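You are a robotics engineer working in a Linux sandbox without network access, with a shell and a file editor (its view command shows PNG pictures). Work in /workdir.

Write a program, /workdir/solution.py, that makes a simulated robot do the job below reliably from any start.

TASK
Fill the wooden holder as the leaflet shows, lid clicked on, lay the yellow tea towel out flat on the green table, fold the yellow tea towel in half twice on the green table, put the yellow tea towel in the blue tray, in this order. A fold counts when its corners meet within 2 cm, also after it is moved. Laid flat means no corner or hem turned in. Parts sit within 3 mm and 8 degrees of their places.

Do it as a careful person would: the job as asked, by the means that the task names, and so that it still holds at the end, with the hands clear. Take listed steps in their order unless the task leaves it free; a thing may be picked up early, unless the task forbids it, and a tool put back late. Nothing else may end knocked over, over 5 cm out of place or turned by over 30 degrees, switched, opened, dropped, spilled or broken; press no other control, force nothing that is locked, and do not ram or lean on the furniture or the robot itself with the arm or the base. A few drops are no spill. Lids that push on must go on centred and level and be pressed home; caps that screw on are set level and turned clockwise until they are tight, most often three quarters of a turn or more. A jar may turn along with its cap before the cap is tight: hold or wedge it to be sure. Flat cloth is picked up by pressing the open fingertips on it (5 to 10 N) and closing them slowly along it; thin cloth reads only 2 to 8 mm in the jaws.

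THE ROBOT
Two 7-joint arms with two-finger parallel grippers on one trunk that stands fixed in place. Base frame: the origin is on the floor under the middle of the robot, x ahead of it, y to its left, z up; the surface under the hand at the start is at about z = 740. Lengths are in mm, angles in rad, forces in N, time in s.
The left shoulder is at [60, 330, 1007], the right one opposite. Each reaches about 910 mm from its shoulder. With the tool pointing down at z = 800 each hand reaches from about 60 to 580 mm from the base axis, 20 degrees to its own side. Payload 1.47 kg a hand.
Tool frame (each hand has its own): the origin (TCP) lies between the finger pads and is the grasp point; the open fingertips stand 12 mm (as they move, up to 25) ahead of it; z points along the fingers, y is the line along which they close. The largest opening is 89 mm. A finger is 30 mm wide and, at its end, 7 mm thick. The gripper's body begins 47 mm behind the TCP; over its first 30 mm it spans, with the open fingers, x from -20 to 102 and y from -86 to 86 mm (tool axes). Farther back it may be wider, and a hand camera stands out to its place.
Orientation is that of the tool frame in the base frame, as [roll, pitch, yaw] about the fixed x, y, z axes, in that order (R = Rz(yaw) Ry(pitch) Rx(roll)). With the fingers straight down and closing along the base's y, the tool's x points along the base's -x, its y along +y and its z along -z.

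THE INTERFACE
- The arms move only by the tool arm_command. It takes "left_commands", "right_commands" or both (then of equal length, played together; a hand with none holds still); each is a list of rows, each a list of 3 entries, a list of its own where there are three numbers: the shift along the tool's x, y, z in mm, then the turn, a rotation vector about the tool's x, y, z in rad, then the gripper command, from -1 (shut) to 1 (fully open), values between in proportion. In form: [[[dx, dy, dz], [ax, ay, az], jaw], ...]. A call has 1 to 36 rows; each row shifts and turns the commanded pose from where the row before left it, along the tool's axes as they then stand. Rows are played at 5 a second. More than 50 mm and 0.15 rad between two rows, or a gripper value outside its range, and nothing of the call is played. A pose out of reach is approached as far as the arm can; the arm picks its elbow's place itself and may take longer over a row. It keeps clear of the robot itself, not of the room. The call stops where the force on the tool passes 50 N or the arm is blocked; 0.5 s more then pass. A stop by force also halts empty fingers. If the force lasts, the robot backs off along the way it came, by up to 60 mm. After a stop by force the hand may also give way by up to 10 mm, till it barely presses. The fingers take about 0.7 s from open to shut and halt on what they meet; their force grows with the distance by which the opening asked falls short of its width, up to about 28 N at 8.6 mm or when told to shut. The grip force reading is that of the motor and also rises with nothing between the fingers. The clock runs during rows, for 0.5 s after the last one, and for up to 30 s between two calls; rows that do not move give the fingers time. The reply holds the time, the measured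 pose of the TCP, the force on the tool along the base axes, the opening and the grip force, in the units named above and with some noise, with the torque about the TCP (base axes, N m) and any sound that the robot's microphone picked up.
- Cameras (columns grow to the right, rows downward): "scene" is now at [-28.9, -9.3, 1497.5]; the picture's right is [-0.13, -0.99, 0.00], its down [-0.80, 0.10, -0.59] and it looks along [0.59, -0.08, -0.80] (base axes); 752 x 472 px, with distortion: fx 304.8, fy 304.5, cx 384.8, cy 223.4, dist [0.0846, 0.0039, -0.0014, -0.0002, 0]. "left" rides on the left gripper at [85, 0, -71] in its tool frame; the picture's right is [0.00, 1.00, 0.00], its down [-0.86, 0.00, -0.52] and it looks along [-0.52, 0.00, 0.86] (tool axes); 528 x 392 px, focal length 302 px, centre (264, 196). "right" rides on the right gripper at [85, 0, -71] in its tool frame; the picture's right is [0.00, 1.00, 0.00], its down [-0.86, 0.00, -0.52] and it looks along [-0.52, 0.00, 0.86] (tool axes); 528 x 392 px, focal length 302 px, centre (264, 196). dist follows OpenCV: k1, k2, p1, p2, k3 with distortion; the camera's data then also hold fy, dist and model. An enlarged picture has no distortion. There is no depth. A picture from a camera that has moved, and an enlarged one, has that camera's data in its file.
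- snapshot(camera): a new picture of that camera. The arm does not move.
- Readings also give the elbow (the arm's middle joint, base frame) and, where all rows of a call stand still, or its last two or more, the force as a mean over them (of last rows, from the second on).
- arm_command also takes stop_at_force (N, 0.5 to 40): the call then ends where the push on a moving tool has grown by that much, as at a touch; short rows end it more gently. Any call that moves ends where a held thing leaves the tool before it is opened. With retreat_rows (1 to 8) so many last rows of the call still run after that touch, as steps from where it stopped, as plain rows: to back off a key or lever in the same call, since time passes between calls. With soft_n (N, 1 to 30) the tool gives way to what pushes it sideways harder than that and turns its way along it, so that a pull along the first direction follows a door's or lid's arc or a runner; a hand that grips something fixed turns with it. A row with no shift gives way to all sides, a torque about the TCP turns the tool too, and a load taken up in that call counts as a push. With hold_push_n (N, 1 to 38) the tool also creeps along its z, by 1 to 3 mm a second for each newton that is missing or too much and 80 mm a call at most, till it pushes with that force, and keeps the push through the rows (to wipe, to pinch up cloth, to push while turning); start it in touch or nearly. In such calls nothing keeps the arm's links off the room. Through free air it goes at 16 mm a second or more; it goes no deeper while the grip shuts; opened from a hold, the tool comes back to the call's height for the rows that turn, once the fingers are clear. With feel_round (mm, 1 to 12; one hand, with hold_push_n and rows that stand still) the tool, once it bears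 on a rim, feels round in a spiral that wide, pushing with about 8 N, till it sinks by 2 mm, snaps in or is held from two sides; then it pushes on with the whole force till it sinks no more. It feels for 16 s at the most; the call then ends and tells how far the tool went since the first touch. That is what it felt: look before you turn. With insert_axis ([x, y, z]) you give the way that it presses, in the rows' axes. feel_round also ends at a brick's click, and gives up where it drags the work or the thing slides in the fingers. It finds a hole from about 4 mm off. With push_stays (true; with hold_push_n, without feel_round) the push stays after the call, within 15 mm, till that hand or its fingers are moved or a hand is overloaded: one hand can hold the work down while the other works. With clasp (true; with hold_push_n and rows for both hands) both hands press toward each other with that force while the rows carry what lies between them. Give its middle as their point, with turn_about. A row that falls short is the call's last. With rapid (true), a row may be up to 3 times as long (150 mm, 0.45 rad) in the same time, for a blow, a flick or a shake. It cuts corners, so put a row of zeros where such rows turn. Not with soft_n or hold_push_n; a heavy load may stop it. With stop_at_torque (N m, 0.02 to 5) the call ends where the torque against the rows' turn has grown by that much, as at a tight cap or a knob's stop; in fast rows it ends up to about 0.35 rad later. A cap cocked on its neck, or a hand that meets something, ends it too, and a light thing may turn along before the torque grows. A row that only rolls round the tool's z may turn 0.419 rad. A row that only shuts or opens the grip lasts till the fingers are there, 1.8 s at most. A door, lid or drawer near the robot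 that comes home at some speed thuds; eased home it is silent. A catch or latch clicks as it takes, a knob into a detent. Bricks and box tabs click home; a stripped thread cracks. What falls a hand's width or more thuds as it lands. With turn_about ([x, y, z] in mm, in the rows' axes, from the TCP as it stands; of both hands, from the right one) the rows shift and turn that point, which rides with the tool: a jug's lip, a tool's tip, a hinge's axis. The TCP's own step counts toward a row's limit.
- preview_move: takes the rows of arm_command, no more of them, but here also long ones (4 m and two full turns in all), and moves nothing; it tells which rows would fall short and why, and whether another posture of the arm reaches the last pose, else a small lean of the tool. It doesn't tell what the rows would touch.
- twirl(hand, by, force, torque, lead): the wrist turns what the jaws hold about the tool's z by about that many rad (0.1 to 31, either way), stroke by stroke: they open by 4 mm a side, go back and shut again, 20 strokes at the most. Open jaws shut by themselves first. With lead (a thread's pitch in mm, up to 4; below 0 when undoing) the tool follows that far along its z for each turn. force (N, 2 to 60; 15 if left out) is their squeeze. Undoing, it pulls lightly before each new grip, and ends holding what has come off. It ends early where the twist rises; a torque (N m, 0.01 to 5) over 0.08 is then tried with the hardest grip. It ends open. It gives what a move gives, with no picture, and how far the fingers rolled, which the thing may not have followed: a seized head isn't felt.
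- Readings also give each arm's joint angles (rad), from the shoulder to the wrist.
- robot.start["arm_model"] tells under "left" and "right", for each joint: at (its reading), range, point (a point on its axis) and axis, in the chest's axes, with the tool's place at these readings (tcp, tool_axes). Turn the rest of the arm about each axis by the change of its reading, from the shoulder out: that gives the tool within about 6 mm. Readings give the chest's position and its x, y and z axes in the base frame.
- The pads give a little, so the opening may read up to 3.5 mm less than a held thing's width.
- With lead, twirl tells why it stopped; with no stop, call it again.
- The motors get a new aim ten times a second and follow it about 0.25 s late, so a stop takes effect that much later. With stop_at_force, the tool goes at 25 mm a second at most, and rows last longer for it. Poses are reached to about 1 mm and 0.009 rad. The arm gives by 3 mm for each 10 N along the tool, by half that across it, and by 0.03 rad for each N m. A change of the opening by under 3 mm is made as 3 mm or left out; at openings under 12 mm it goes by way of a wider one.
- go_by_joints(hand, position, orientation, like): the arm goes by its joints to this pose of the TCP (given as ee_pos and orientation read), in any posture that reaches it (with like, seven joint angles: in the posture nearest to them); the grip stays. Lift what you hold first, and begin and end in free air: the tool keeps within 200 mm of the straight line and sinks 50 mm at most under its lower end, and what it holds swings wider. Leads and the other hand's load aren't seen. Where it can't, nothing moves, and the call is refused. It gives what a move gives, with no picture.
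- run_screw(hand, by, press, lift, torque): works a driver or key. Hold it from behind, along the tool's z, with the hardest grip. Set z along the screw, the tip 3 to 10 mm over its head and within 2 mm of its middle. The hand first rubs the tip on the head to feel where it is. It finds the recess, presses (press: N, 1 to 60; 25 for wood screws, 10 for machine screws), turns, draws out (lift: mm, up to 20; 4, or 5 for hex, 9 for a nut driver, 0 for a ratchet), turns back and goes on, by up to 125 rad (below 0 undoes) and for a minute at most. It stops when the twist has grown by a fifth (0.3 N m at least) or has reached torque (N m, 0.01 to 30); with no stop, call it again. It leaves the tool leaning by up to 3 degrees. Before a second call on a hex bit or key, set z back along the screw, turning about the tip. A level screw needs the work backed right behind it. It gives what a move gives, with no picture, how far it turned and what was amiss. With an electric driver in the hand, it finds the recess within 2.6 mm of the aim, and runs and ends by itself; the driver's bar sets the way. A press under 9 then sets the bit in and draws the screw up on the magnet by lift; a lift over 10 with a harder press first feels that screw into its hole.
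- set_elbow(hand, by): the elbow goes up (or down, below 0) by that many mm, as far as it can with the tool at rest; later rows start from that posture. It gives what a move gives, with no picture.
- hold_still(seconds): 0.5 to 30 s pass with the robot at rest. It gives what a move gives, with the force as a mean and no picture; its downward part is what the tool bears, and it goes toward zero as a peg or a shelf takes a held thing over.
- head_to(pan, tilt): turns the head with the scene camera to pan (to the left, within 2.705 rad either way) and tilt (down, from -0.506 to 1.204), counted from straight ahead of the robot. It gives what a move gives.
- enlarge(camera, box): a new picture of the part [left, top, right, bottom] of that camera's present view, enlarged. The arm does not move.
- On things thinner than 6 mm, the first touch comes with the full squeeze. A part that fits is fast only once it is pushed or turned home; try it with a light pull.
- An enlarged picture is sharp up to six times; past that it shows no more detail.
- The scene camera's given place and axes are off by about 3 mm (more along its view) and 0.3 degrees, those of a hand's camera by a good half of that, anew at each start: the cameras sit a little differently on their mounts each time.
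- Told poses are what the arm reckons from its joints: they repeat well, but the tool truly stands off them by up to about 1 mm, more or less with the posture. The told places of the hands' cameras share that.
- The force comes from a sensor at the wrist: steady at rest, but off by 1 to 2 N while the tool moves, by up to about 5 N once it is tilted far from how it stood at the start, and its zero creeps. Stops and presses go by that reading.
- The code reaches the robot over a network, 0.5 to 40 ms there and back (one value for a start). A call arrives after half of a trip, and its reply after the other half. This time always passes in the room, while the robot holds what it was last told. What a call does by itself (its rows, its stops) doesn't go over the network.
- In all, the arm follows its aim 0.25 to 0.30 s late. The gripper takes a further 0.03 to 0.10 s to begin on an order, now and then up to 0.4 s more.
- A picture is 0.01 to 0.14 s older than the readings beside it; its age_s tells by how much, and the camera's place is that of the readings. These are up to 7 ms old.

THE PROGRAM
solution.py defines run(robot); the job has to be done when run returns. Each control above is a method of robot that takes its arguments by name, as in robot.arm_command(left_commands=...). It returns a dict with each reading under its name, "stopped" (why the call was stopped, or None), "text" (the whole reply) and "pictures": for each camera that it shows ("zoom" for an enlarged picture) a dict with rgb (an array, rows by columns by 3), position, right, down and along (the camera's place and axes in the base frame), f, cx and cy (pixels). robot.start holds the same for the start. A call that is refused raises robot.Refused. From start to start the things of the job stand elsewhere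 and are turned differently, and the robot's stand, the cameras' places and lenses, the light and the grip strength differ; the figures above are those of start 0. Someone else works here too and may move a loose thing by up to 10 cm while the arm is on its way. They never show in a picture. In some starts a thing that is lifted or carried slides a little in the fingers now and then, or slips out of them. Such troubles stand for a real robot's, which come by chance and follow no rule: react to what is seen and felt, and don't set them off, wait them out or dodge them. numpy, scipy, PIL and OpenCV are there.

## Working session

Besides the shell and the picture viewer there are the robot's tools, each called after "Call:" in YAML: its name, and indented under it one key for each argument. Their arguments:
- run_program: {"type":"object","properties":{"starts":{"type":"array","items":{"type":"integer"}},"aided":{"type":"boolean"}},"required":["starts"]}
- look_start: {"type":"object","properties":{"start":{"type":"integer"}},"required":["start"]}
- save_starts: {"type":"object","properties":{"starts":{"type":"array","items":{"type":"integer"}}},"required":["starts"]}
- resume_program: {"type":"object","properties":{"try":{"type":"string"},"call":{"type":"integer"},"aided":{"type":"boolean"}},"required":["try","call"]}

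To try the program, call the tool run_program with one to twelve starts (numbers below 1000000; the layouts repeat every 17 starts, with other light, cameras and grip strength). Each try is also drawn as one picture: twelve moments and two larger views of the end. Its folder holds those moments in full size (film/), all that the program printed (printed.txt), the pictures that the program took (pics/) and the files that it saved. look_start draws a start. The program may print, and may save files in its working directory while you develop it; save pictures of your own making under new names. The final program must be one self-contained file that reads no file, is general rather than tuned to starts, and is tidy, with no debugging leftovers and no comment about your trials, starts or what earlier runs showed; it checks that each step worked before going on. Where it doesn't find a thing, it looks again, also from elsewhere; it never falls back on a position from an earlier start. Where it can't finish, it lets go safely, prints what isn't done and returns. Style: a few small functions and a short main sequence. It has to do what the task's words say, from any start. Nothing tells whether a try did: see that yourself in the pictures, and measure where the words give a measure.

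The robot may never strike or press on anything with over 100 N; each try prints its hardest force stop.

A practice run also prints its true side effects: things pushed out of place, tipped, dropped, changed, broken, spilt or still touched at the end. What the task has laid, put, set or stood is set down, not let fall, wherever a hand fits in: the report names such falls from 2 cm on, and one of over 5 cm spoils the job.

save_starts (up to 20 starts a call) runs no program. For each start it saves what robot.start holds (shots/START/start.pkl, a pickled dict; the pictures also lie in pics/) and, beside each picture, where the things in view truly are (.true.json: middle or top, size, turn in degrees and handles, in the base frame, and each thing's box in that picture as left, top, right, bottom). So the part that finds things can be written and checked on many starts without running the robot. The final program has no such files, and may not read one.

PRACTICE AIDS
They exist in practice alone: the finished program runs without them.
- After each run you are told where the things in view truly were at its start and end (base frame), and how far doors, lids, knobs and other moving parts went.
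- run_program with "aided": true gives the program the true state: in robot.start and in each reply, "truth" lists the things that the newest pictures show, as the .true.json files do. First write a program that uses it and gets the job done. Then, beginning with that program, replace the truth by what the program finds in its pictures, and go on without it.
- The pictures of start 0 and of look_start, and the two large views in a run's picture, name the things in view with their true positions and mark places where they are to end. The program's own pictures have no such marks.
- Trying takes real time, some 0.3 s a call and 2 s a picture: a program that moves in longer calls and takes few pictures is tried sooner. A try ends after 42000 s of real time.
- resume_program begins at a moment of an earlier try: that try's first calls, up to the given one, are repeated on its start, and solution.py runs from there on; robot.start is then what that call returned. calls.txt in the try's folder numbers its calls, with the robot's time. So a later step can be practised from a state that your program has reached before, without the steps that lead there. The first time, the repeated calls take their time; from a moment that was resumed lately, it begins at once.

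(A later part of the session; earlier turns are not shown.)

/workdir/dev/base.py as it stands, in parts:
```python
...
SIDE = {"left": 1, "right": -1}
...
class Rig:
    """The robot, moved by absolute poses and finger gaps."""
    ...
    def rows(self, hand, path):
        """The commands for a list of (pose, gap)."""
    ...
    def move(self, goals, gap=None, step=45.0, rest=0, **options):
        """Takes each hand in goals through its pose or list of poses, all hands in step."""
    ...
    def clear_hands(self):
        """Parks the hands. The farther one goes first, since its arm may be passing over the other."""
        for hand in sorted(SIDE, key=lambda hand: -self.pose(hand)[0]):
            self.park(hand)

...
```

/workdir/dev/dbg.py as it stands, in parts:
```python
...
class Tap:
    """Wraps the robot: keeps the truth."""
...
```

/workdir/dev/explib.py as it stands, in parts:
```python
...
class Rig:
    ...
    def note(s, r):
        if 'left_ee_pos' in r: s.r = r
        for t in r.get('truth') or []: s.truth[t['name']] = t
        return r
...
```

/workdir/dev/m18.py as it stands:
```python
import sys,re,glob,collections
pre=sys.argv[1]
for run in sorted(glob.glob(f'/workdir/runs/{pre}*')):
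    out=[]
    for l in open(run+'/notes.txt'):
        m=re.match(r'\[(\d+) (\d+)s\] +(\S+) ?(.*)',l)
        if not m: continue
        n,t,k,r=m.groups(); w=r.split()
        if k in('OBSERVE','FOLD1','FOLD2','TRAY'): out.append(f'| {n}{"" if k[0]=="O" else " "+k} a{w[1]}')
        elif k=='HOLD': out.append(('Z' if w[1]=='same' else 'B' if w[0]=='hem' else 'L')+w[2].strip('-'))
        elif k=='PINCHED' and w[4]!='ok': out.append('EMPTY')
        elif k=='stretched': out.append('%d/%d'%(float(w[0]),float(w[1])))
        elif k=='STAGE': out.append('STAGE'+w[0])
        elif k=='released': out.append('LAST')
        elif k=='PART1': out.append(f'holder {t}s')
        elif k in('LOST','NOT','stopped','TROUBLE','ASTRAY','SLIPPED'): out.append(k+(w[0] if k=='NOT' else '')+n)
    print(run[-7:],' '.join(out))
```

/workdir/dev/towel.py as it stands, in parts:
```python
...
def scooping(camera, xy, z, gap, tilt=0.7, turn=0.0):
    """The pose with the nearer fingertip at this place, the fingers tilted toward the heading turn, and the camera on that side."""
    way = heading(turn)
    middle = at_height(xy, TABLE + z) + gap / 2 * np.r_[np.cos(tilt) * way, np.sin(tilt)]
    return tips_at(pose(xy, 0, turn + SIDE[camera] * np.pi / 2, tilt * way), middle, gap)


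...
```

```bash
cd /workdir; cat dev/cloth.py dev/dbg.py dev/main.py dev/e30.py dev/full.sh dev/build.sh
```

```text
# ---------------------------------------------------------------- seeing the towel

TOWEL = (450.0, 315.0)
TRUE_CORNER = 0.35  # from this quality on, a pointed place is most likely a corner of the hems


class Lost(Exception):
    """The towel is not in the fingers, or not where it should be."""


@dataclass
class Corner:
    xy: np.ndarray
    outward: float  # heading of its tip
    quality: float  # near 1 for a corner of the hems that lies flat and bare


@dataclass
class Hem:
    points: np.ndarray  # a millimetre apart, with the cloth on their left
    cornered: list  # whether the first point is a true corner, and whether the last is


def evenly(points):
    """Points a millimetre apart along a line."""
    run = np.r_[0, np.linalg.norm(np.diff(points, axis=0), axis=1).cumsum()]
    return np.column_stack([np.interp(np.arange(run[-1]), run, column) for column in points.T])


class Cloth:
    """What a picture shows of the towel, laid onto the table's level."""

    def __init__(self, view, low, high, cell=1.25):
        self.grid = grid = Map(low, high, cell)
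        colour, (red, blue) = colours(view), tints(view)

        def layer(image):
            return grid.layer(view, image, TABLE + 1)

        yellow = ndimage.binary_opening(layer(colour["yellow"]) > 0.5, iterations=round(2.5 / cell))
        near_yellow = ndimage.distance_transform_edt(~yellow) * cell < 13
        white = layer((red > -0.14) & (blue > -0.14)) > 0.5
        paper = ndimage.binary_dilation(white & ~near_yellow, iterations=round(18 / cell), mask=white)
        self.ground = (layer(colour["green"] | colour["blue"]) > 0.5) | paper
        cloth = (layer((red > -0.14) & (red < 0.5)) > 0.5) & near_yellow & ~paper
        self.mask = ndimage.binary_fill_holes(largest_patch(ndimage.binary_opening(cloth, iterations=2)))
        self.area = self.mask.sum() * grid.cell ** 2
        self.light = np.log(layer(view.rgb[..., 0]) + 6)
        along_x, along_y = np.gradient(ndimage.gaussian_filter(layer(blue), 1))
        self.weave = (along_x + 1j * along_y) ** 4 / (along_x ** 2 + along_y ** 2 + 1e-9)
        self.corners = self.find_corners() if self.area > 1000 and cell < 2 else []

    def outline(self):
        """Points around the towel, counterclockwise and a millimetre apart."""
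        cells = max(cv2.findContours(np.uint8(self.mask), cv2.RETR_EXTERNAL, cv2.CHAIN_APPROX_NONE)[0], key=len)
        points = ndimage.gaussian_filter1d(self.grid.xy[cells[:, 0, 1], cells[:, 0, 0]], 1.5, axis=0, mode="wrap")
        return evenly(points[::int(np.sign(cv2.contourArea(np.float32(points), oriented=True)))])

    def find_corners(self):
        """The pointed places of the outline, the most corner-like first."""
        points = self.outline()
        back, ahead = np.roll(points, 25, axis=0) - points, np.roll(points, -25, axis=0) - points
        depth = np.linalg.norm(back + ahead, axis=1) * self.grid.value(self.mask, points + (back + ahead) / 3)
        tips = np.flatnonzero((depth > 14) & (depth == ndimage.maximum_filter1d(depth, 41, mode="wrap")))
        return sorted((self.judge(np.roll(points, -tip, axis=0)) for tip in tips), key=lambda corner: -corner.quality)

    def judge(self, points):
        """Rates the first of the outline's points: straight hems at a right angle, square to the check, no creases."""
        hems = points[6:42], points[:-42:-1][5:]
        ways = [unit(hem[18:].mean(0) - hem[:18].mean(0)) for hem in hems]
        normals = np.array([turned(way, np.pi / 2) for way in ways])
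        crooked = max(np.std(hem @ normal) for hem, normal in zip(hems, normals))
        skew, outward = np.arcsin(ways[0] @ ways[1]), angle_of(-ways[0] - ways[1])
        xy = np.linalg.lstsq(normals, [hem.mean(0) @ normal for hem, normal in zip(hems, normals)], rcond=None)[0]
        if np.linalg.norm(xy - points[0]) > 8:
            xy = points[0]
        inside = self.grid.filled(xy + np.array([[5, 5], [48, 5], [38, 38], [5, 48]]) @ ways) & self.mask
        if inside.sum() < 100:
            return Corner(points[0], outward, 0.0)
        square = -(self.weave[inside].sum() * np.exp(-4j * outward)).real / abs(self.weave[inside]).sum()
        bare = self.grid.value(self.ground, xy + np.vstack([np.outer(np.arange(0, 40, 4), a) - 6 * b
                                                            for a, b in (ways, ways[::-1])])).mean()
        faults = [crooked / 1.0, skew / 0.35, (1 - square) / 0.5, self.light[inside].std() / 0.12, (1 - bare) / 0.3]
        corner = Corner(xy, outward, 1 / (1 + np.sum(np.square(faults))))
        corner.faults = np.array(faults)
        return corner

    def places(self):
        """The corners, and further places all along the outline."""
        points = self.outline()
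        across = turned(np.roll(points, 15, axis=0) - np.roll(points, -15, axis=0), np.pi / 2)
        across *= np.sign(np.sum(across * (points - points.mean(0))))
        return self.corners + [Corner(xy, angle_of(way), 0.0) for xy, way in zip(points[::70], across[::70])]

    def frame(self):
        """The corners of the smallest rectangle around the towel."""
        return cv2.boxPoints(cv2.minAreaRect(np.float32(self.grid.xy[self.mask]))).astype(float)

    def hems(self):
        """Stretches of the outline that are straight and run with the check."""
        points = self.outline()
        back, ahead = points - np.roll(points, 18, axis=0), np.roll(points, -18, axis=0) - points
        way, bend = angle_of((back + ahead).T), wrap(angle_of(ahead.T) - angle_of(back.T))
        inside = points + 26 * heading(way + np.pi / 2).T
        core = self.weave * ndimage.binary_erosion(self.mask, iterations=3)
        real, imaginary, weight = (self.grid.value(ndimage.gaussian_filter(layer, 15 / self.grid.cell), inside)
                                   for layer in (core.real, core.imag, abs(core)))
        even = (abs(bend) < 0.45) & (((real + 1j * imaginary) * np.exp(-4j * way)).real > 0.15 * weight)
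        points, even = (np.roll(values, -abs(bend).argmax(), axis=0) for values in (points, even))
        hems = []
        for run, in ndimage.find_objects(ndimage.label(even)[0]):
            if run.stop - run.start > 150:
                ends = [self.corner_near(end) for end in points[run][[0, -1]]]
                line = np.vstack([ends[0].xy, points[run][::8], ends[1].xy])
                hems.append(Hem(evenly(line), [end.quality > TRUE_CORNER for end in ends]))
        return hems

    def corner_near(self, xy):
        return next((corner for corner in self.corners if np.linalg.norm(corner.xy - xy) < 30), Corner(xy, 0.0, 0.0))

    def tips(self):
        """The outline's four outermost points in the order near left, near right, far right, far left."""
        frame, points = self.frame(), self.outline()
        ways = [unit(unit(frame[k] - frame[k - 1]) + unit(frame[k] - frame[k - 3])) for k in range(4)]
        ways.sort(key=lambda way: (angle_of(way) - np.pi / 2) % (2 * np.pi))
        return np.array([points[np.argmax(points @ way)] for way in ways])

    def lengths(self):
        """Lengths of the near, right, far and left side."""
        return np.linalg.norm(self.tips() - np.roll(self.tips(), -1, axis=0), axis=1)

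    def sides(self):
        """The middles of the near, right, far and left side."""
        middles = (self.tips() + np.roll(self.tips(), -1, axis=0)) / 2
        return [Corner(xy, angle_of(xy - middles[k - 2]), 1.0) for k, xy in enumerate(middles)]

    def middle_of(self, side):
        """Where this picture shows the middle of the side; None if it is not near that place."""
        depth, along = turned(self.grid.xy[self.mask] - side.xy, -side.outward).T
        hem = depth[abs(along) < 15].max(initial=-np.inf)
        if abs(hem) > 35:
            return None
        band = along[(depth < hem - 20) & (depth > hem - 70)]
        shift, length = band.mean(), np.sqrt(12) * band.std()
        note("   band", length, shift)
        if length > TOWEL[0] - 30:  # a long side's slack is in its far half, where it was let go
            shift -= np.sin(side.outward) * (458 - length) / 2
        return side.xy + turned([hem, shift], side.outward) if abs(shift) < 25 else None

    def lie(self):
        """Middle and heading of the open towel, going by its far hem and its long sides."""
        near, far = self.tips().reshape(2, 2, 2).mean(1)
        return far - TOWEL[0] / 2 * unit(far - near), angle_of(far - near)

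    def is_open(self, front):
        """Whether the towel lies open lengthwise; its near hem may hang over the table's front edge."""
        near, right, far, left = self.lengths()
        least = np.where(self.tips()[:2, 0] < front, 300, TOWEL[0] - 16)
        wide = abs(far - TOWEL[1]) < 18 and abs(near - TOWEL[1]) < 30
        return wide and ([left, right] > least).all() and self.area > 0.95 * TOWEL[1] * (left + right) / 2

    def wrinkles(self):
        """The area that is shaded by creases."""
        inner, light = ndimage.distance_transform_edt(self.mask) * self.grid.cell > 12, ndimage.gaussian_filter(self.light, 0.7)
        return ((ndimage.grey_closing(light, 11) - light)[inner] > 0.08).sum() * self.grid.cell ** 2

    def is_folded(self, times):
        """Whether the towel looks as it should after so many folds: its size, neat corners where the hems meet, no creases.

        Corners that miss each other by 2 cm make the hems' side that much longer, or a folded side half as much.
        """
        least, most, corners, quality = [((299, 434, 299, 434), (331, 466, 331, 466), 4, 0.15),
                                         ((299, 210, 288, 210), (329, 234, 329, 234), 2, 0.4),
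                                         ((200, 138, 200, 138), (236, 172, 236, 172), 1, 0.33)][times]
        sized = (least < self.lengths()).all() and (self.lengths() < most).all()
        neat = all(self.corner_near(tip).quality > quality for tip in self.tips()[:corners])
        note("folded?", times, sized, [round(float(self.corner_near(tip).quality), 2) for tip in self.tips()], self.wrinkles())
        return sized and neat and self.area > 0.94 * np.prod(TOWEL) / 2 ** times and (times == 0 or self.wrinkles() < 100)

# ---- development helpers
import pickle, time, os
np.set_printoptions(precision=2, suppress=True, linewidth=200)
TAP = None; LOG = []
class Tap:
    """Wraps the robot: keeps the truth."""
    def __init__(s, robot):
        global TAP
        TAP = s
        s._r = robot; s.start = robot.start; s.Refused = robot.Refused; s.truth = {}; s.n = 0; s.last = None; s.t0 = time.time(); s.t = 0
        s._note(robot.start)
    def _note(s, r):
        for t in r.get('truth') or []: s.truth[t['name']] = t
        s.last = r; s.t = r.get('time', s.t)
        return r
    def __getattr__(s, name):
        def f(**kw):
            r = getattr(s._r, name)(**kw); s.n += 1
            if 'sound' in r.get('text', '') or 'heard' in r.get('text', ''): note('SOUND', [l for l in r['text'].split('\n') if 'sound' in l or 'heard' in l])
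            return s._note(r)
        return f
def note(*a):
    with open('notes.txt', 'a') as f:
        print(f'[{TAP.n} {TAP.t:.0f}s]', *[round(float(x), 2) if isinstance(x, (float, np.floating)) else x for x in a], file=f)
def keep(tag, v, **kw):
    with open('log.pkl', 'ab') as f:
        pickle.dump(dict(tag=tag, n=TAP.n, **(vars(v) if v is not None else {}), **kw), f)
def show(g, tag, h):
    r = g.state
    note(f"{tag} {h[0]} {np.round(g.pose(h)[:3],1).tolist()} {np.round(g.pose(h)[3:],2).tolist()} F={r[h+'_contact_force']} w={r[h+'_grip_width']} {'STOP '+r['stopped'][:70] if r['stopped'] else ''}")
def towel_state():
    t = TAP.truth.get('yellow tea towel')
    if not t: return ()
    C = np.array(t['own_corners'])
    return (C.astype(int).tolist(), 'open', t['lies_open'], 'top', t['top_z'], 'sides', np.linalg.norm(C - np.roll(C, -1, 0), axis=1).round(), 'diag', np.linalg.norm(C[:2] - C[2:], axis=1).round())
def towel_note(tag, view, cloth):
    note(tag.upper(), 'area', round(cloth.area / 1000), cloth.lengths().round(), [round(float(c.quality), 2) for c in cloth.corners[:5]], *towel_state())
    keep(tag, view, truth=TAP.truth.get('yellow tea towel'), low=cloth.grid.low, high=cloth.grid.xy[-1, -1])
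def hold_note(h):
    note('HOLD', 'hem' if h.poses else 'loose', 'same' if h.same_face else 'flip', ''.join(k[0] for k in h.cornered) or '-', h.worth,
         *[f"{k[0]}{s.quality:.1f} {s.xy.round().tolist()} {true_miss(s.xy)}" for k, s in h.spots.items()], *[p[3:] for p in (h.poses or {}).values()])
def towel_peek(rig, tag, *a, view=None):
    v = view or rig.view('scene')
    note('  ' + tag, *a, *towel_state())
    keep('peek ' + tag, v, truth=TAP.truth.get('yellow tea towel'))
def towel_close(rig, tag, xy, *a):
    v = rig.view('scene')
    note('  ' + tag, *a, *towel_state())
    keep('close ' + tag, rig.close_view('scene', v, prism(box(340, 340) + xy[:2], TABLE, TABLE + 120)), truth=TAP.truth.get('yellow tea towel'))
def true_miss(xy):
    t = TAP.truth.get('yellow tea towel')
    return 'miss %d' % np.linalg.norm(np.array(t['own_corners'])[:, :2] - xy, axis=1).min() if t else ''
def ridge_note(t, near, tag):
    T = TAP.truth.get('yellow tea towel'); d = None
    if T:
        t.rig.view('scene'); C = np.array(TAP.truth['yellow tea towel']['own_corners'], float)
        d = (C[:, :2] - t.tips(near)[:2]) @ heading(t.edge()[3] + np.pi / 2)
    note('RIDGE', tag, 'true', None if d is None else d.round(), 'w', t.rig.width(near), t.rig.width(OTHER[near]))
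def hand_close(rig, hand, tag, p):
    v = rig.view(hand); keep('hand ' + tag, v); keep('close ' + tag, rig.close_view('scene', rig.view('scene'), prism(box(400, 400) + p[:2] + [80, 0], TABLE, TABLE + 60)))
    note('  ' + tag, *towel_state())

def hand_peek(rig, hand, tag):
    v = rig.view(hand); keep('hand ' + tag, v); T = TAP.truth.get('yellow tea towel'); d = ()
    if T:
        C = np.array(T['own_corners'], float); M = rig.pose(hand); u = heading(M[3]); d = ('across', ((C[:, :2] - M[:2]) @ turned(u, np.pi / 2)).round(), 'along', ((C[:, :2] - M[:2]) @ u).round(), 'z', C[:, 2] - TABLE)
    note('  ' + tag, *d, 'w', rig.width('left'), rig.width('right'))

def balance_note(t, hand, view, xy, outward, hi, lo):
    T = TAP.truth.get('yellow tea towel'); d = ()
    if T:
        C = np.array(T['own_corners'], float); o, a = turned(C[:, :2] - xy, -outward).T; near = o > -100
        d = ('true', a[near].round(), 'out', o[near].round(), 'z', C[near, 2] - TABLE)
    note('  BALANCE', hand, hi + lo, hi, lo, *d)
    keep('balance', view, xy=xy, outward=outward, truth=T, hand=hand)
def true_gap(times):
    C = np.array(TAP.truth['yellow tea towel']['own_corners'], float); D = np.linalg.norm(C[:, None] - C[None], axis=-1)
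    return D.max() if times == 2 else min(max(D[0, 1], D[2, 3]), max(D[0, 3], D[1, 2]))


# ---------------------------------------------------------------- the job

STEPS = ["fill the holder", "lay the towel out flat", "fold it once", "fold it again", "put it in the tray"]


def run(robot):
    robot = Tap(robot)
    rig, towel = Rig(robot), None
    try:
        rig.clear_hands()
        filling = Filling(rig, rig.seek(find_table, "green table")[1])
        filling.fill()
        note("PART1 DONE real", time.time() - robot.t0, "scene error", rig.scene_error, "holder", filling.holder)
        rig.clear_hands()
        towel = Towel(rig, rig.seek(find_table, "green table")[1], filling.holder)
        TRY["limit"] = robot.t + LIMIT
        towel.tidy()
        filling.check()
        print("The holder is filled, and the towel lies folded in the tray.")
    except (Trouble, robot.Refused) as trouble:
        note("TROUBLE", trouble)
        print(f"Stopped, as {trouble}. Not done:", ", ".join(STEPS[towel.stage + 1 if towel else 0:] or STEPS[:1]))
        if towel:
            towel.put_down()
    rig.clear_hands()
    note("real", time.time() - robot.t0)
class Trial(Towel):
    def tidy(self):
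        cloth = self.spread()
        for _ in range(40):
            note("STAGE", self.stage)
            try:
                (self.halve, self.quarter, self.put_away)[self.stage - 1](cloth)
                self.stage += 1
            except Lost:
                self.put_down()
            cloth, self.creased = self.observe(("observe", "fold1", "fold2", "tray")[self.stage - 1]), True
            if self.stage == 4:
                note("DONE", self.is_put_away(cloth), true_gap(2))
                good = False
            else:
                good = cloth.is_folded(self.stage - 1)
                if self.stage == 2: good = true_gap(1) < 9.5 and cloth.wrinkles() < 100 and cloth.area < 80000
                if self.stage == 3: good = true_gap(2) < 30 and cloth.lengths()[0] > 200
            if not good:
                cloth = self.spread()


# ---------------------------------------------------------------- the job

STEPS = ["fill the holder", "lay the towel out flat", "fold it once", "fold it again", "put it in the tray"]


def run(robot):
    robot = Tap(robot)
    rig, towel = Rig(robot), None
    try:
        rig.clear_hands()
        filling = Filling(rig, rig.seek(find_table, "green table")[1])
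        filling.fill()
        note("PART1 DONE real", time.time() - robot.t0, "scene error", rig.scene_error, "holder", filling.holder)
        rig.clear_hands()
        towel = Trial(rig, rig.seek(find_table, "green table")[1], filling.holder)
        TRY["limit"] = robot.t + LIMIT
        towel.tidy()
        filling.check()
        print("The holder is filled, and the towel lies folded in the tray.")
    except (Trouble, robot.Refused) as trouble:
        note("TROUBLE", trouble)
        print(f"Stopped, as {trouble}. Not done:", ", ".join(STEPS[towel.stage + 1 if towel else 0:] or STEPS[:1]))
        if towel:
            towel.put_down()
    rig.clear_hands()
    note("real", time.time() - robot.t0)
LIMIT = 1200
cd /workdir/dev; cat base.py fit.py parts.py holder.py cloth.py towel.py dbg.py main.py > ../solution.py; echo "LIMIT = $1" >> ../solution.py; python3 -m py_compile ../solution.py
cd /workdir/dev; cat base.py fit.py parts.py holder.py cloth.py towel.py dbg.py $1 > ../solution.py; python3 -m py_compile ../solution.py
```

```bash
cd /workdir; cat dev/base.py; cat dev/e32.py; cat dev/e31.py
```

```text
from dataclasses import dataclass
from itertools import permutations, product

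import cv2
import numpy as np
from scipy import ndimage
from scipy.optimize import least_squares
from scipy.spatial.transform import Rotation

TABLE = 740.0
SHOULDER = {"left": np.array([60.0, 330.0]), "right": np.array([60.0, -330.0])}
SIDE = {"left": 1, "right": -1}
OTHER = {"left": "right", "right": "left"}
FULL_GAP = 89.0


def finger_reach(gap):
    """How far the fingertips stand ahead of the TCP at this opening."""
    return np.interp(gap, [0, 15, 30, 50, 70, 89], [24.5, 25.2, 24.8, 22.9, 18.6, 12.3])


class Trouble(Exception):
    """A step cannot be finished."""


# ---------------------------------------------------------------- geometry

def unit(v):
    return np.asarray(v, float) / (np.linalg.norm(v) + 1e-9)


def heading(angle):
    return np.array([np.cos(angle), np.sin(angle)])


def angle_of(v):
    return np.arctan2(v[1], v[0])


def wrap(angle, period=2 * np.pi):
    return (angle + period / 2) % period - period / 2


def turned(points, angle):
    c, s = np.cos(angle), np.sin(angle)
    return np.asarray(points, float) @ np.array([[c, s], [-s, c]])


def at_height(points, z):
    points = np.asarray(points, float)
    return np.concatenate([points, np.broadcast_to(z, points.shape[:-1])[..., None]], -1)


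def pose(xy, z, turn, lean=(0, 0)):
    """A hand pose: place, heading of the camera's side, and the fingers' lean from straight down."""
    return np.array([xy[0], xy[1], z, turn, lean[0], lean[1]], float)


def frame(p):
    return (Rotation.from_rotvec([p[5], -p[4], 0]) * Rotation.from_euler("z", p[3])).as_matrix()


def pose_of(place, axes, near_turn):
    lean = -unit(axes[:2, 2]) * np.arccos(np.clip(axes[2, 2], -1, 1))
    turn = angle_of(Rotation.from_rotvec([-lean[1], lean[0], 0]).apply(axes[:, 0]))
    return pose(place, place[2], near_turn + wrap(turn - near_turn), lean)


def tool_axes(p):
    return frame(p) * [1, -1, -1]


def placed(p, points):
    return p[:3] + np.asarray(points, float) @ frame(p).T


def carried(p, old, new):
    """Where pose p comes to be when something fixed to it goes from pose old to pose new."""
    change = frame(new) @ frame(old).T
    return pose_of(new[:3] + change @ (p - old)[:3], change @ frame(p), p[3] + new[3] - old[3])


def raised(p, by):
    return p + [0, 0, by, 0, 0, 0]


def bearing(hand, xy):
    """The heading at which the wrist is in the middle of its range."""
    return angle_of(np.asarray(xy[:2]) - SHOULDER[hand])


def in_reach(hand, p, spare=15):
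    """Whether the wrist is near enough to the shoulder at this pose."""
    fingers = tool_axes(p)[:, 2]
    flange = p[:3] - 247 * fingers - at_height(SHOULDER[hand], 1007)
    along = flange @ fingers
    return np.hypot(along, np.linalg.norm(flange - along * fingers) - 76) < 645 - spare


def upright(hand, xy, z, turn=None, lean=(0, 0)):
    """A pose in reach, with the fingers as near to upright, or to the given lean, as may be."""
    outward = bearing(hand, xy)
    turn = outward if turn is None else outward + wrap(turn - outward)
    for stoop in np.arange(0, 1.0, 0.025):
        p = pose(xy, z, turn, lean + stoop * heading(outward))
        if in_reach(hand, p):
            break
    return p


def tips_at(p, place, gap):
    """The pose p shifted so that the fingertips are at the place."""
    return p + np.r_[place - placed(p, [0, 0, -finger_reach(gap)]), 0, 0, 0]


# ---------------------------------------------------------------- cameras

class View:
    """A picture with its camera."""

    def __init__(self, picture):
        self.rgb = picture["rgb"]
        self.eye = np.array(picture["position"], float)
        axes = np.array([picture["right"], picture["down"], picture["along"]], float)
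        self.axes = Rotation.from_matrix(axes).as_matrix()
        self.focal = np.array([picture["f"], picture.get("fy", picture["f"])])
        self.centre = np.array([picture["cx"], picture["cy"]]) - 0.5
        self.k1 = picture["dist"][0] if "dist" in picture else 0.0

    def pixels(self, points):
        local = (np.asarray(points, float) - self.eye) @ self.axes.T
        flat = local[..., :2] / np.maximum(local[..., 2:], 1.0)
        return self.centre + self.focal * flat * (1 + self.k1 * (flat ** 2).sum(-1, keepdims=True))

    def on_plane(self, pixels, z):
        flat = (np.asarray(pixels, float) - self.centre) / self.focal
        flat = flat / (1 + self.k1 * (flat ** 2).sum(-1, keepdims=True))
        rays = at_height(flat, 1.0) @ self.axes
        return self.eye[:2] + rays[..., :2] * (z - self.eye[2]) / rays[..., 2:]


# ---------------------------------------------------------------- the robot

class Rig:
    """The robot, moved by absolute poses and finger gaps."""

    def __init__(self, robot):
        self.robot = robot
        self.state = robot.start
        self.gap = {hand: FULL_GAP if self.width(hand) > 80 else 0.0 for hand in SIDE}
        self.sounds, self.parked = [], set()
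        self.scene_error = np.zeros(3)

    def width(self, hand):
        return self.state[hand + "_grip_width"]

    def force(self, hand):
        return np.array(self.state[hand + "_contact_force"])

    def pose(self, hand):
        place = self.state[hand + "_ee_pos"]
        axes = Rotation.from_euler("xyz", self.state[hand + "_orientation"]).as_matrix()
        wrist = bearing(hand, place) + SIDE[hand] * self.state[hand + "_joint angles"][6]
        return pose_of(place, axes * [1, -1, -1], wrist)

    def rows(self, hand, path):
        """The commands for a list of (pose, gap)."""
        last, rows = self.pose(hand), []
        for p, gap in path:
            axes = tool_axes(last)
            turn = Rotation.from_matrix(axes.T @ tool_axes(p)).as_rotvec()
            jaw = float(np.clip(2 * gap / FULL_GAP - 1, -1, 1))
            rows.append([((p - last)[:3] @ axes).round(4).tolist(), turn.round(6).tolist(), jaw])
            last = p
        return rows

    def can_reach(self, hand, poses, gap):
        rows = self.rows(hand, [(p, gap) for p in poses])
        return "fall short" not in self.robot.preview_move(**{hand + "_commands": rows})["text"]

    def play(self, paths, **options):
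        """Plays lists of (pose, gap), one entry a row; tells whether the robot stopped early."""
        rows = {hand: self.rows(hand, path) for hand, path in paths.items()}
        for first in range(0, max(map(len, rows.values())), 36):
            commands = {hand + "_commands": rows[hand][first:first + 36] for hand in rows}
            self.state = self.robot.arm_command(**commands, **options)
            self.parked -= set(paths)
            self.sounds += [line for line in self.state["text"].splitlines() if line.startswith("heard")]
            self.gap.update({hand: paths[hand][first:first + 36][-1][1] for hand in paths})
            astray = max(np.linalg.norm((self.pose(hand) - paths[hand][first:first + 36][-1][0])[:3]) for hand in paths)
            if astray > 20 and not self.state["stopped"] and "hold_push_n" not in options:
                note("ASTRAY", astray, {h: self.pose(h) - paths[h][first:first + 36][-1][0] for h in paths}, [l[:200] for l in self.state["text"].splitlines() if "reach" in l])
            if self.state["stopped"] or astray > 25:
                return True
        return False

    def move(self, goals, gap=None, step=45.0, rest=0, **options):
        """Takes each hand in goals through its pose or list of poses, all hands in step."""
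        legs = {hand: np.vstack([self.pose(hand), goal]) for hand, goal in goals.items()}
        paths = {hand: [] for hand in goals}
        for spans in zip(*(np.diff(leg, axis=0) for leg in legs.values())):
            count = max(max(np.linalg.norm(s[:3]) / step, (abs(s[3]) + np.linalg.norm(s[4:])) / 0.14) for s in spans)
            count = max(1, int(np.ceil(count)))
            for (hand, path), span in zip(paths.items(), spans):
                start = path[-1] if path else legs[hand][0]
                path += [start + span * k / count for k in range(1, count + 1)]
        return self.play({hand: [(p, self.gap[hand] if gap is None else gap) for p in path + path[-1:] * rest]
                          for hand, path in paths.items()}, **options)

    def rise(self, hand, z=TABLE + 130):
        now = self.pose(hand)
        if now[2] < z - 5:
            self.move({hand: upright(hand, now, z, now[3])})

    def look(self, hand, xy, height):
        """The hand camera's view from above a place, with the fingers open."""
        self.rise(hand)
        self.move({hand: upright(hand, xy, TABLE + height)}, gap=FULL_GAP, rest=1)
        return self.view(hand)

    def park(self, hand):
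        """Takes an empty hand out of the head's view of the table."""
        if hand in self.parked:
            return
        self.rise(hand)
        goal = pose((270, 540 * SIDE[hand]), 1020, 0.8 * SIDE[hand])
        for _ in range(2):
            try:
                self.state = self.robot.go_by_joints(
                    hand=hand, position=goal[:3].tolist(), like=[-0.8, -0.6, 0, 2.5, 0, 1.25, 0],
                    orientation=Rotation.from_matrix(tool_axes(goal)).as_euler("xyz").tolist())
                break
            except self.robot.Refused:
                note("PARK refused")
                self.move({hand: [upright(hand, (400, 330 * SIDE[hand]), 1000), goal]})
        self.parked.add(hand)

    def clear_hands(self):
        """Parks the hands. The farther one goes first, since its arm may be passing over the other."""
        for hand in sorted(SIDE, key=lambda hand: -self.pose(hand)[0]):
            self.park(hand)

    def corrected(self, camera, picture):
        view = View(picture)
        view.eye -= self.scene_error * (camera == "scene")
        return view

    def view(self, camera):
        return self.corrected(camera, self.robot.snapshot(camera=camera)["pictures"][camera])

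    def seek(self, find, name):
        """The head's view and what find makes of it. While that is None, the head turns and looks again."""
        pan, tilt = self.robot.start["head pan, tilt"]
        for aside, down in [(0.4, 0), (-0.4, 0), (0, 0.2), (0, 0), (0, 0)]:
            view = self.view("scene")
            if (found := find(view)) is not None:
                return view, found
            self.state = self.robot.head_to(pan=pan + aside, tilt=min(tilt + down, 1.2))
        raise Trouble(f"the {name} is nowhere to be seen")

    def close_view(self, camera, whole, points):
        """An enlarged picture that just holds the points; whole is a present view of that camera."""
        pixels = whole.pixels(points).reshape(-1, 2)
        size = np.array(whole.rgb.shape[1::-1])
        half = size / 2 * np.clip((np.ptp(pixels, axis=0) / size).max(), 1 / 6, 1)
        middle = np.clip((pixels.min(0) + pixels.max(0)) / 2, half, size - half)
        box = [int(round(v)) for v in (*(middle - half), *(middle + half))]
        return self.corrected(camera, self.robot.enlarge(camera=camera, box=box)["pictures"]["zoom"])
ERRS = {(615, 382): [1.21, -2.17, -1.72], (589, 252): [4.5, 1.37, -6.75], (763, 327): [-2.46, 13.22, 1.39], (704, 355): [5.78, -1.63, -10.18], (679, 350): [2.96, -0.16, -5.32], (706, 274): [4.2, 5.65, -1.3], (660, 288): [4.67, 4.55, -5.54], (566, 372): [2.78, -0.41, -5.84], (573, 171): [2.69, -1.05, -9.46], (763, 304): [2.87, -0.34, -5.87], (719, 318): [0.96, -6.72, 2.75], (655, 264): [3.68, 5.24, -6.66]}
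def resumed(robot):
    rig = Rig(robot)
    TRY.update(V); note('VARIANT', V)
    rig.parked = set(SIDE); rig.view('scene')
    th = robot.truth['wooden holder']
    rig.scene_error = np.array(ERRS[min(ERRS, key=lambda k: np.linalg.norm(np.subtract(k, th['centre'][:2])))])
    return Towel(rig, find_table(rig.view('scene')), pose(th['centre'][:2], TABLE, np.radians(th['yaw'])))
def run(robot):
    robot = Tap(robot); t = resumed(robot)
    try:
        t.quarter(t.observe('fold1'))
        c = t.observe('fold2'); c.is_folded(2)
        if V['away'] and true_gap(2) < 30:
            t.put_away(c)
            t.is_put_away(t.observe('tray'))
    except (Trouble, Lost) as e:
        note('TROUBLE', repr(e))
V = dict(away=True, out=(9, 9), up=[(37, 35, 0, 0.4), (125, 100, 0, -0.05)], down=[(-85, 55, 0, -0.3), (-45, 20, 0, -0.35), (-21, 9, 0, -0.35)], wipe=0.8)
def run(robot):
    import re
    robot = Tap(robot); rig = Rig(robot)
    rig.clear_hands()
    front = 272.7
    note([np.round(j['range'], 2).tolist() for j in robot.start['arm_model']['right']['joints']] if 'arm_model' in robot.start and 'joints' in robot.start['arm_model']['right'] else '')
    zs = np.arange(100, -61, -5)
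    def P(h, x, y, z, tilt, splay, gap=89): return scooping(h, (x, y * SIDE[h]), z, gap, tilt, -splay * SIDE[h])
    for hands in (['right'], ['left', 'right']):
        rig.move({h: P(h, front - 45, 85, 120, 0.5, 0) for h in hands}, gap=89)
        note(hands, rig.state['right_joint angles'], rig.state['right_elbow'], [l for l in rig.state['text'].splitlines() if 'allow' in l][-1:])
        for y in (85, 130, 40) if len(hands) == 1 else (85,):
            for splay in (0, 0.15, 0.3, 0.5):
                out = []
                for o, tilt in [(45, 0.3), (45, 0.5), (27, 0.4), (27, 0.55), (16, 0.7), (7, 0.6), (7, 0.85), (-5, 0.6), (-43, 0.85)]:
                    t = robot.preview_move(**{h + '_commands': rig.rows(h, [(P(h, front - o, y, z, tilt, splay), 89) for z in zs]) for h in hands})['text']
                    m = re.search(r'row (\d+)', t)
                    out.append(' ok' if not m else '%3d' % (zs[int(m.group(1)) - 1] + 5) + ('b' if 'body' in t else 'o' if 'other' in t.split('posture')[0][:-8] else 'r'))
                note('%4d %4.2f' % (y, splay), *out)
```

```bash
cd /workdir; cat dev/var.sh; sh dev/var.sh e32.py "dict(away=False, out=(9, 9), up=[(37, 35, 0, 0.45), (125, 100, 0, 0.15)], down=[(-85, 55, 0, 0.05), (-45, 20, 0, 0.05), (-21, 9, 0, 0.05)], wipe=1.1)"; tail -1 solution.py; python3 dev/m18.py 071 | cut -c1-260
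```

```text
sh /workdir/dev/build.sh $1; echo "V.update($2)" >> /workdir/solution.py
V.update(dict(away=False, out=(9, 9), up=[(37, 35, 0, 0.45), (125, 100, 0, 0.15)], down=[(-85, 55, 0, 0.05), (-45, 20, 0, 0.05), (-21, 9, 0, 0.05)], wipe=1.1))
tart132 holder 247s | 202 a44 L LOST215 | 225 a28 L | 238 a32 L 408/180 | 262 a67 L 402/295 | 286 a127 Zl 212/460 | 305 a109 Zl 261/255 | 325 a115 Zlr 234/435 | 343 a125 Zl 262/260 | 364 a117 Zlr 237/440 | 383 a128 Zl 256/275 | 403 a118 Zlr 236/455 | 421 a127 
tart135 SLIPPED195 holder 400s | 324 a36 L 247/140 | 350 a51 Bl 232/195 | 370 a62 | 377 a62 Br 213/435 | 397 a106 Bl 256/270 | 417 a99 Bl 227/320 | 437 a107 Zl 241/440 | 456 a127 Zl 267/265 | 476 a117 Zl 260/430 | 495 a143 | 509 a139 Blr 262/435 | 529 a138 Bl 
tart136 holder 260s | 219 a32 L 319/155 | 245 a70 Bl 192/315 | 265 a66 Zl 234/425 | 284 a121 Zl 271/290 | 304 a125 Zlr 253/425 | 324 a139 | 338 a134 Blr 258/425 | 358 a137 Blr 262/425 LAST | 379 a112 | 393 a147 STAGE1 | 420 FOLD1 a76 STAGE2 | 451 FOLD2 a42 | 4
tart137 holder 278s | 237 a46 L NOTDOWN240 | 244 a46 | 251 a50 L 254/255 | 276 a68 Br 175/435 | 296 a100 Bl 258/270 | 314 a110 Zlr 211/465 | 334 a106 Zl 261/310 | 352 a118 Zlr 231/440 | 372 a137 Blr 263/420 | 392 a132 Blr 258/435 LAST | 413 a111 | 427 a147 Zlr
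tart139 holder 259s | 205 a42 L 302/180 | 230 a65 L 531/230 | 254 a92 Blr 253/425 | 273 a134 Blr 260/420 LAST | 294 a115 | 308 a146 STAGE1 | 335 FOLD1 a74 STAGE2 | 366 FOLD2 a38 | 368 a38 L 188/295 | 393 a66 Zl 182/465 | 412 a108 Zl 260/270 | 432 a125 Zlr 242/
tart140 holder 260s | 209 a36 L 346/180 | 234 a76 | 241 a79 Br 204/450 | 261 a122 Blr 250/410 | 281 a134 Bl 223/425 | 301 a133 Blr 260/415 LAST | 322 a109 | 336 a144 STAGE1 | 363 FOLD1 a75 | 365 a75 Bl 264/280 | 383 a74 L EMPTY | 404 a62 L 327/245 | 429 a88 Bl
tart141 ASTRAY220 holder 268s | 227 a35 L 268/180 | 253 a65 Bl 204/285 | 273 a99 Zlr 230/435 | 293 a121 Zl 233/320 | 313 a105 Zlr 258/435 | 333 a139 Blr 259/420 | 353 a134 Blr 259/415 LAST | 374 a110 | 388 a145 STAGE1 | 415 FOLD1 a75 STAGE2 | 446 FOLD2 a41 | 4
tart142 holder 262s | 207 a42 L ASTRAY219 stopped219 ASTRAY221 stopped221 220/115 | 232 a48 | 239 a48 L 335/100 | 262 a41 B 199/270 | 282 a74 Blr 241/410 | 302 a130 Blr 261/415 LAST | 323 a115 | 337 a145 STAGE1 | 364 FOLD1 a74 STAGE2 | 395 FOLD2 a39 STAGE3 AST
tart143 holder 254s | 206 a40 L LOST218 | 229 a27 L 266/120 | 255 a60 L 518/185 | 279 a65 L 380/250 | 302 a113 Bl 256/260 | 320 a119 Zlr 225/465 | 340 a118 Zl 265/285 | 358 a127 Zl 221/415 | 378 a142 STAGE1 | 405 FOLD1 a73 STAGE2 | 436 FOLD2 a38 STAGE3 | 482 T
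tart144 SLIPPED204 holder 381s | 336 a38 L 292/220 | 360 a59 Bl 214/270 | 378 a96 Zlr 219/450 | 398 a118 Zl 257/280 | 416 a127 Zlr 245/435 | 434 a145 | 448 a142 Blr 258/410 | 467 a135 Blr 262/420 LAST | 488 a117 | 502 a148 STAGE1 | 529 FOLD1 a76 STAGE2 | 560 F
tart146 holder 288s | 233 a44 L EMPTY | 244 a45 L 406/195 | 269 a73 L 238/405 | 295 a84 Br 270/295 | 315 a102 Br 177/315 | 335 a87 Zr 192/440 | 355 a99 Bl 258/330 | 375 a117 Zl 243/450 | 395 a126 Zl 227/290 | 415 a90 Zlr 240/425 | 435 a148 | 449 a143 | 463 a14
tart147 SLIPPED228 holder 386s | 341 a36 L 284/240 | 366 a79 Bl 242/280 | 386 a100 Zlr 233/420 | 406 a135 Blr 259/420 | 425 a130 Blr 262/410 LAST | 446 a109 | 460 a145 STAGE1 | 487 FOLD1 a73 STAGE2 | 518 FOLD2 a40 | 520 a40 L 220/220 | 545 a58 B 164/360 | 565 
```

Call:
resume_program:
  try: "071_start139"
  call: 335
  aided: true

```text
start 139: the program ran to its end; ended at 651 s after 39 calls; force stops 0; side effects: none; picture: runs/081_start139/film.png
truly, at the start (base frame, mm): wooden holder middle [616.0, 383.0, 769.0], turned -88.0 degrees; large pastry ring middle [535.0, 178.0, 748.0], turned 67.0 degrees; medium pastry ring middle [455.0, 448.0, 748.0], turned 98.0 degrees; small pastry ring middle [446.0, 347.0, 748.0], turned -110.0 degrees; tiny pastry ring middle [418.0, 45.0, 748.0], turned -39.0 degrees; round cake stamp middle [367.0, 176.0, 765.0], turned 137.0 degrees; square cake stamp middle [359.0, 238.0, 765.0], turned -94.0 degrees; triangular cake stamp middle [361.0, 501.0, 765.0], turned 8.0 degrees; oblong cake stamp middle [356.0, 353.0, 765.0], turned 80.0 degrees; dye pot middle [342.0, 431.0, 755.0], turned -58.0 degrees; dye pot lid middle [288.0, 270.0, 746.0], turned -104.0 degrees; yellow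 tea towel middle [490.0, -31.0, 759.0], its own corners [[401.0, -83.0, 741.0], [493.0, -152.0, 749.0], [631.0, 34.0, 741.0], [475.0, 99.0, 741.0]], 27% lying open; green table top [615.0, -50.0, 740.0], turned -90.0 degrees; tray top [488.0, -502.0, 744.0], turned -84.0 degrees
truly, at the end (base frame, mm): wooden holder middle [616.0, 384.0, 769.0], turned -87.0 degrees; large pastry ring middle [612.0, 462.0, 766.0], turned 98.0 degrees; medium pastry ring middle [611.0, 461.0, 776.0], turned 95.0 degrees; small pastry ring middle [612.0, 462.0, 786.0], turned -99.0 degrees; tiny pastry ring middle [612.0, 462.0, 796.0], turned 14.0 degrees; round cake stamp middle [589.0, 401.0, 775.0], turned 167.0 degrees; square cake stamp middle [639.0, 402.0, 775.0], turned -87.0 degrees; triangular cake stamp middle [587.0, 352.0, 775.0], turned 33.0 degrees; oblong cake stamp middle [642.0, 350.0, 775.0], turned 93.0 degrees; dye pot middle [620.0, 297.0, 765.0], turned -75.0 degrees; dye pot lid middle [620.0, 297.0, 781.0], turned -86.0 degrees; yellow tea towel middle [494.0, 60.0, 744.0], its own corners [[571.0, 172.0, 742.0], [562.0, 172.0, 744.0], [561.0, 167.0, 746.0], [573.0, 170.0, 741.0]], 26% lying open; green table top [615.0, -50.0, 740.0], turned -90.0 degrees; tray top [488.0, -502.0, 744.0], turned -84.0 degrees; blue tray middle [488.0, -502.0, 752.0], turned -84.0 degrees
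```

```bash
cd /workdir; cut -c1-230 runs/081_start139/notes.txt | tail -14; cat dev/m19.py; python3 dev/m19.py 3 520 081_start139:30:60
```

```text
[11 607s] SLID [-33.49  12.42  -1.39] [array([ 1.67, -0.56,  2.  , -0.  ,  0.  ,  0.  ]), array([2.21, 0.96, 1.7 , 0.  , 0.  , 0.  ])] [array([-0.7,  0.6,  6.3]), array([1.7, 0. , 8. ])]
[18 616s] TURNED area 68 [225. 292. 226. 289.] [0.77, 0.64, 0.24, 0.24] [[553, 172, 742], [244, 174, 731], [242, 168, 725], [555, 171, 741]] open 0.51 top 752.0 sides [309.   9. 313.   2.] diag [311. 311.]
[18 616s] jutting? [395.48  57.24] [-1.78  0.  ] -0.0 272.76
[21 627s]   under across [266. -43. -45. 268.] along [-198. -199. -193. -197.] z [  2.  -9. -15.   1.] w 88.8 88.8
[24 631s]   shut across [298.  -5.  -6. 301.] along [-198. -192. -187. -197.] z [ 2. 28. 26.  1.] w 2.8 2.8
[26 636s]   BALANCE left 130.0 157.0 -27.0 true [163.  -4.  -6. 166.] out [-35. -29. -25. -33.] z [  2. 129. 128.   1.]
[27 636s]   BALANCE right 134.0 161.0 -27.0 true [] out [] z []
[27 636s] ends {'left': array([545.48, 138.43]), 'right': array([550.6 , -24.48])} [[552, 173, 742], [385, 168, 869], [383, 164, 868], [555, 171, 741]]
[29 640s]   carried across [41.  0. -1. 43.] along [-34. -29. -24. -32.] z [ 2. 39. 39.  1.] w 2.8 2.8
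[29 640s] laid [525.04 139.22   8.03] [[565, 173, 742], [524, 168, 779], [523, 163, 779], [567, 171, 741]]
[31 642s]   opened across [ 2. -7. -7.  4.] along [-34. -34. -29. -32.] z [2. 4. 6. 1.] w 40.0 40.0
[31 642s]    release at [array([570.29, 138.13,   7.33]), array([575.91, -24.36,   7.24])]
[39 651s] FOLD2 area 37 [228. 155. 226. 154.] [0.69, 0.66, 0.58, 0.47] [[571, 172, 742], [562, 172, 744], [561, 167, 746], [573, 170, 741]] open 0.26 top 758.0 sides [ 9.  5. 13.  3.] diag [12. 12.]
[39 651s] folded? 2 True [0.47, 0.58, 0.66, 0.69] 0.0
from off import *
# usage: m19.py cols width run:lo:hi[:tagprefix] ... : raw kept pictures
ims=[]
for a in sys.argv[3:]:
    run,lo,hi,*tag=a.split(':')
    for d in loadlog(run):
        if int(lo)<=d['n']<=int(hi) and 'rgb' in d and (not tag or any(d['tag'].startswith(t) for t in tag[0].split(','))):
            im=bgr(d['rgb'])
            if d['tag'].startswith('peek') and im.shape[1]>700: im=cv2.resize(im[40:400,150:630],None,fx=1.5,fy=1.5,interpolation=cv2.INTER_CUBIC)
            cv2.putText(im,f"{run[9:]}:{d['n']} {d['tag']}",(5,22),0,.7,(0,0,255),2); ims.append(im)
mont(ims,'/workdir/view/m.png',int(sys.argv[1]),int(sys.argv[2]))
```

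View /workdir/view/m.png

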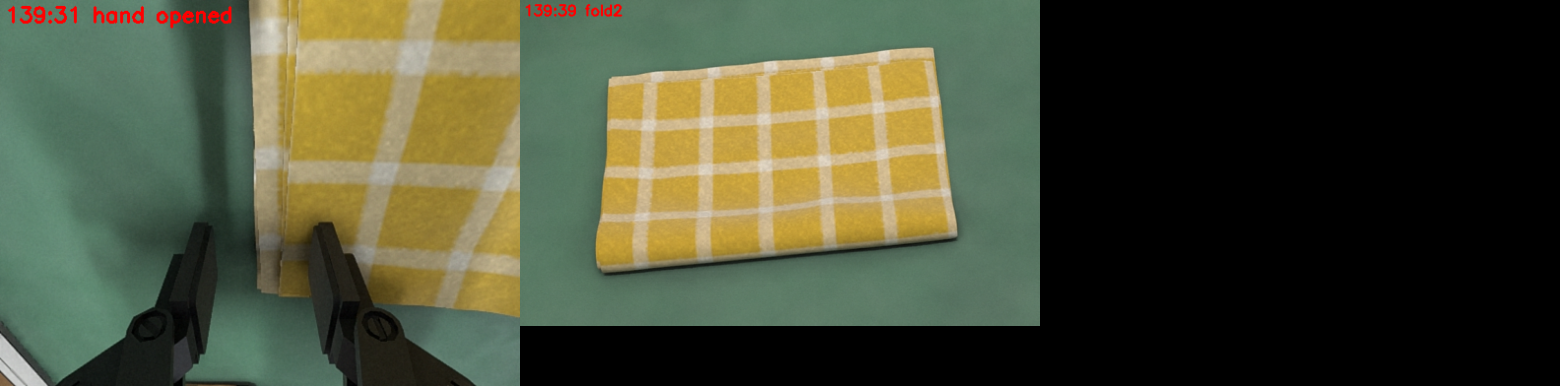

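```bash
cd /workdir; for r in 07[2-9] 080; do for d in runs/${r}_start*; do echo == $d; grep -E "VARIANT|ends|laid|FOLD2" $d/notes.txt | cut -c1-250; done; done 2>/dev/null | tail -42
```

```text
== runs/072_start139
== runs/073_start139
== runs/074_start139
[0 589s] VARIANT {'away': True}
[41 650s] FOLD2 area 42 [223. 152. 214. 181.] [0.42, 0.32, 0.2, 0.18, 0.18] [[306, -92, 741], [345, -60, 741], [334, -67, 741], [296, -93, 742]] open 0.28 top 765.0 sides [50. 13. 46. 10.] diag [38. 59.]
== runs/075_start141
[0 735s] VARIANT {'away': True}
[47 800s] FOLD2 area 49 [228. 215. 206. 142.] [0.29, 0.18, 0.16, 0.1, 0.09] [[472, -9, 741], [447, -46, 749], [386, -149, 719], [396, -170, 686]] open 0.34 top 770.0 sides [ 45. 123.  40. 186.] diag [166. 148.]
== runs/076_start139
[0 589s] VARIANT {'away': True}
== runs/077_start139
[0 589s] VARIANT {'away': True}
== runs/078_start139
== runs/079_start139
[0 589s] VARIANT {'away': True}
[46 653s] FOLD2 area 38 [227. 149. 215. 163.] [0.54, 0.42, 0.28, 0.09] [[540, 170, 742], [565, 163, 741], [501, 163, 754], [542, 168, 741]] open 0.26 top 769.0 sides [26. 65. 43.  3.] diag [41. 24.]
== runs/080_start139
[0 589s] VARIANT {'away': True, 'out': (9, 9), 'up': [(37, 35, 0, 0.4), (125, 100, 0, -0.05)], 'down': [(-85, 55, 0, -0.3), (-45, 20, 0, -0.35), (-21, 9, 0, -0.35)], 'wipe': 0.8}
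[27 636s] ends {'left': array([543.89, 138.09]), 'right': array([549.87, -24.83])} [[552, 173, 742], [392, 167, 868], [391, 163, 869], [554, 172, 741]]
[29 640s] laid [522.59 139.49   8.42] [[553, 173, 742], [533, 168, 777], [533, 164, 778], [556, 172, 741]]
[39 652s] FOLD2 area 37 [229. 156. 226. 151.] [0.7, 0.66, 0.64, 0.59] [[553, 174, 742], [552, 172, 744], [551, 168, 747], [556, 172, 741]] open 0.26 top 760.0 sides [3. 5. 9. 4.] diag [8. 5.]
```

```bash
cd /workdir; cat > dev/e33.py <<'E'
def run(robot):
    import re
    robot = Tap(robot); rig = Rig(robot)
    rig.clear_hands()
    xs = np.arange(600, 800, 10)
    for y0 in (-55, -20, -90, -120):
        def P(h, x, z, tilt, gap=40): return scooping('left', (x, y0 + 82 * SIDE[h]), z, gap, tilt, 0)
        rig.move({h: P(h, 500, 200, 0) for h in SIDE}, gap=40)
        out = []
        for tilt in (-0.35, -0.25, -0.15, 0):
            t = robot.preview_move(**{h + '_commands': rig.rows(h, [(P(h, x, 20, tilt), 40) for x in xs]) for h in SIDE})['text']
            m = re.search(r'row (\d+)', t)
            out.append(' ok' if not m else '%3d' % (xs[int(m.group(1)) - 1] - 10))
        note(y0, *out)
E
sh dev/build.sh e33.py
```

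```text
(no output)
```

Call:
run_program:
  starts: [4]
  aided: true

```text
start 4: the program ran to its end; ended at 16 s after 22 calls; force stops 0; side effects: none; picture: runs/082_start4/film.png
truly, at the start (base frame, mm): wooden holder middle [765.0, 327.0, 769.0], turned -93.0 degrees; large pastry ring middle [594.0, 322.0, 748.0], turned -74.0 degrees; medium pastry ring middle [524.0, 179.0, 748.0], turned -94.0 degrees; small pastry ring middle [561.0, 510.0, 748.0], turned 23.0 degrees; tiny pastry ring middle [485.0, 248.0, 748.0], turned 26.0 degrees; round cake stamp middle [583.0, 433.0, 765.0], turned 172.0 degrees; square cake stamp middle [667.0, 309.0, 765.0], turned -38.0 degrees; triangular cake stamp middle [490.0, 520.0, 765.0], turned 100.0 degrees; oblong cake stamp middle [728.0, 510.0, 765.0], turned -168.0 degrees; dye pot middle [591.0, 163.0, 755.0], turned 86.0 degrees; dye pot lid middle [473.0, 441.0, 746.0], turned 11.0 degrees; yellow tea towel middle [622.0, -20.0, 759.0], its own corners [[523.0, -49.0, 741.0], [606.0, -118.0, 741.0], [767.0, 27.0, 741.0], [594.0, 87.0, 741.0]], 26% lying open; green table top [765.0, 0.0, 740.0], turned -90.0 degrees; tray top [620.0, -292.0, 744.0], turned -108.0 degrees; blue tray middle [620.0, -292.0, 752.0], turned -108.0 degrees
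truly, at the end (base frame, mm): wooden holder middle [765.0, 327.0, 769.0], turned -93.0 degrees; large pastry ring middle [594.0, 322.0, 748.0], turned -74.0 degrees; medium pastry ring middle [524.0, 179.0, 748.0], turned -94.0 degrees; small pastry ring middle [561.0, 510.0, 748.0], turned 23.0 degrees; tiny pastry ring middle [485.0, 248.0, 748.0], turned 26.0 degrees; round cake stamp middle [583.0, 433.0, 765.0], turned 172.0 degrees; square cake stamp middle [667.0, 309.0, 765.0], turned -38.0 degrees; triangular cake stamp middle [490.0, 520.0, 765.0], turned 100.0 degrees; oblong cake stamp middle [728.0, 510.0, 765.0], turned -168.0 degrees; dye pot middle [591.0, 163.0, 755.0], turned 86.0 degrees; dye pot lid middle [473.0, 441.0, 746.0], turned 11.0 degrees; yellow tea towel middle [622.0, -20.0, 759.0], its own corners [[523.0, -49.0, 741.0], [606.0, -118.0, 741.0], [767.0, 27.0, 741.0], [594.0, 87.0, 741.0]], 26% lying open; green table top [765.0, 0.0, 740.0], turned -90.0 degrees; tray top [620.0, -292.0, 744.0], turned -108.0 degrees; blue tray middle [620.0, -292.0, 752.0], turned -108.0 degrees
```

```bash
cd /workdir; cat runs/082_start4/notes.txt | cut -c1-200
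```

```text
[7 12s] -55 600 630 650 700
[12 13s] -20 610 640 670 710
[17 15s] -90 590 610 640 680
[22 16s] -120 590 590 620 660
```

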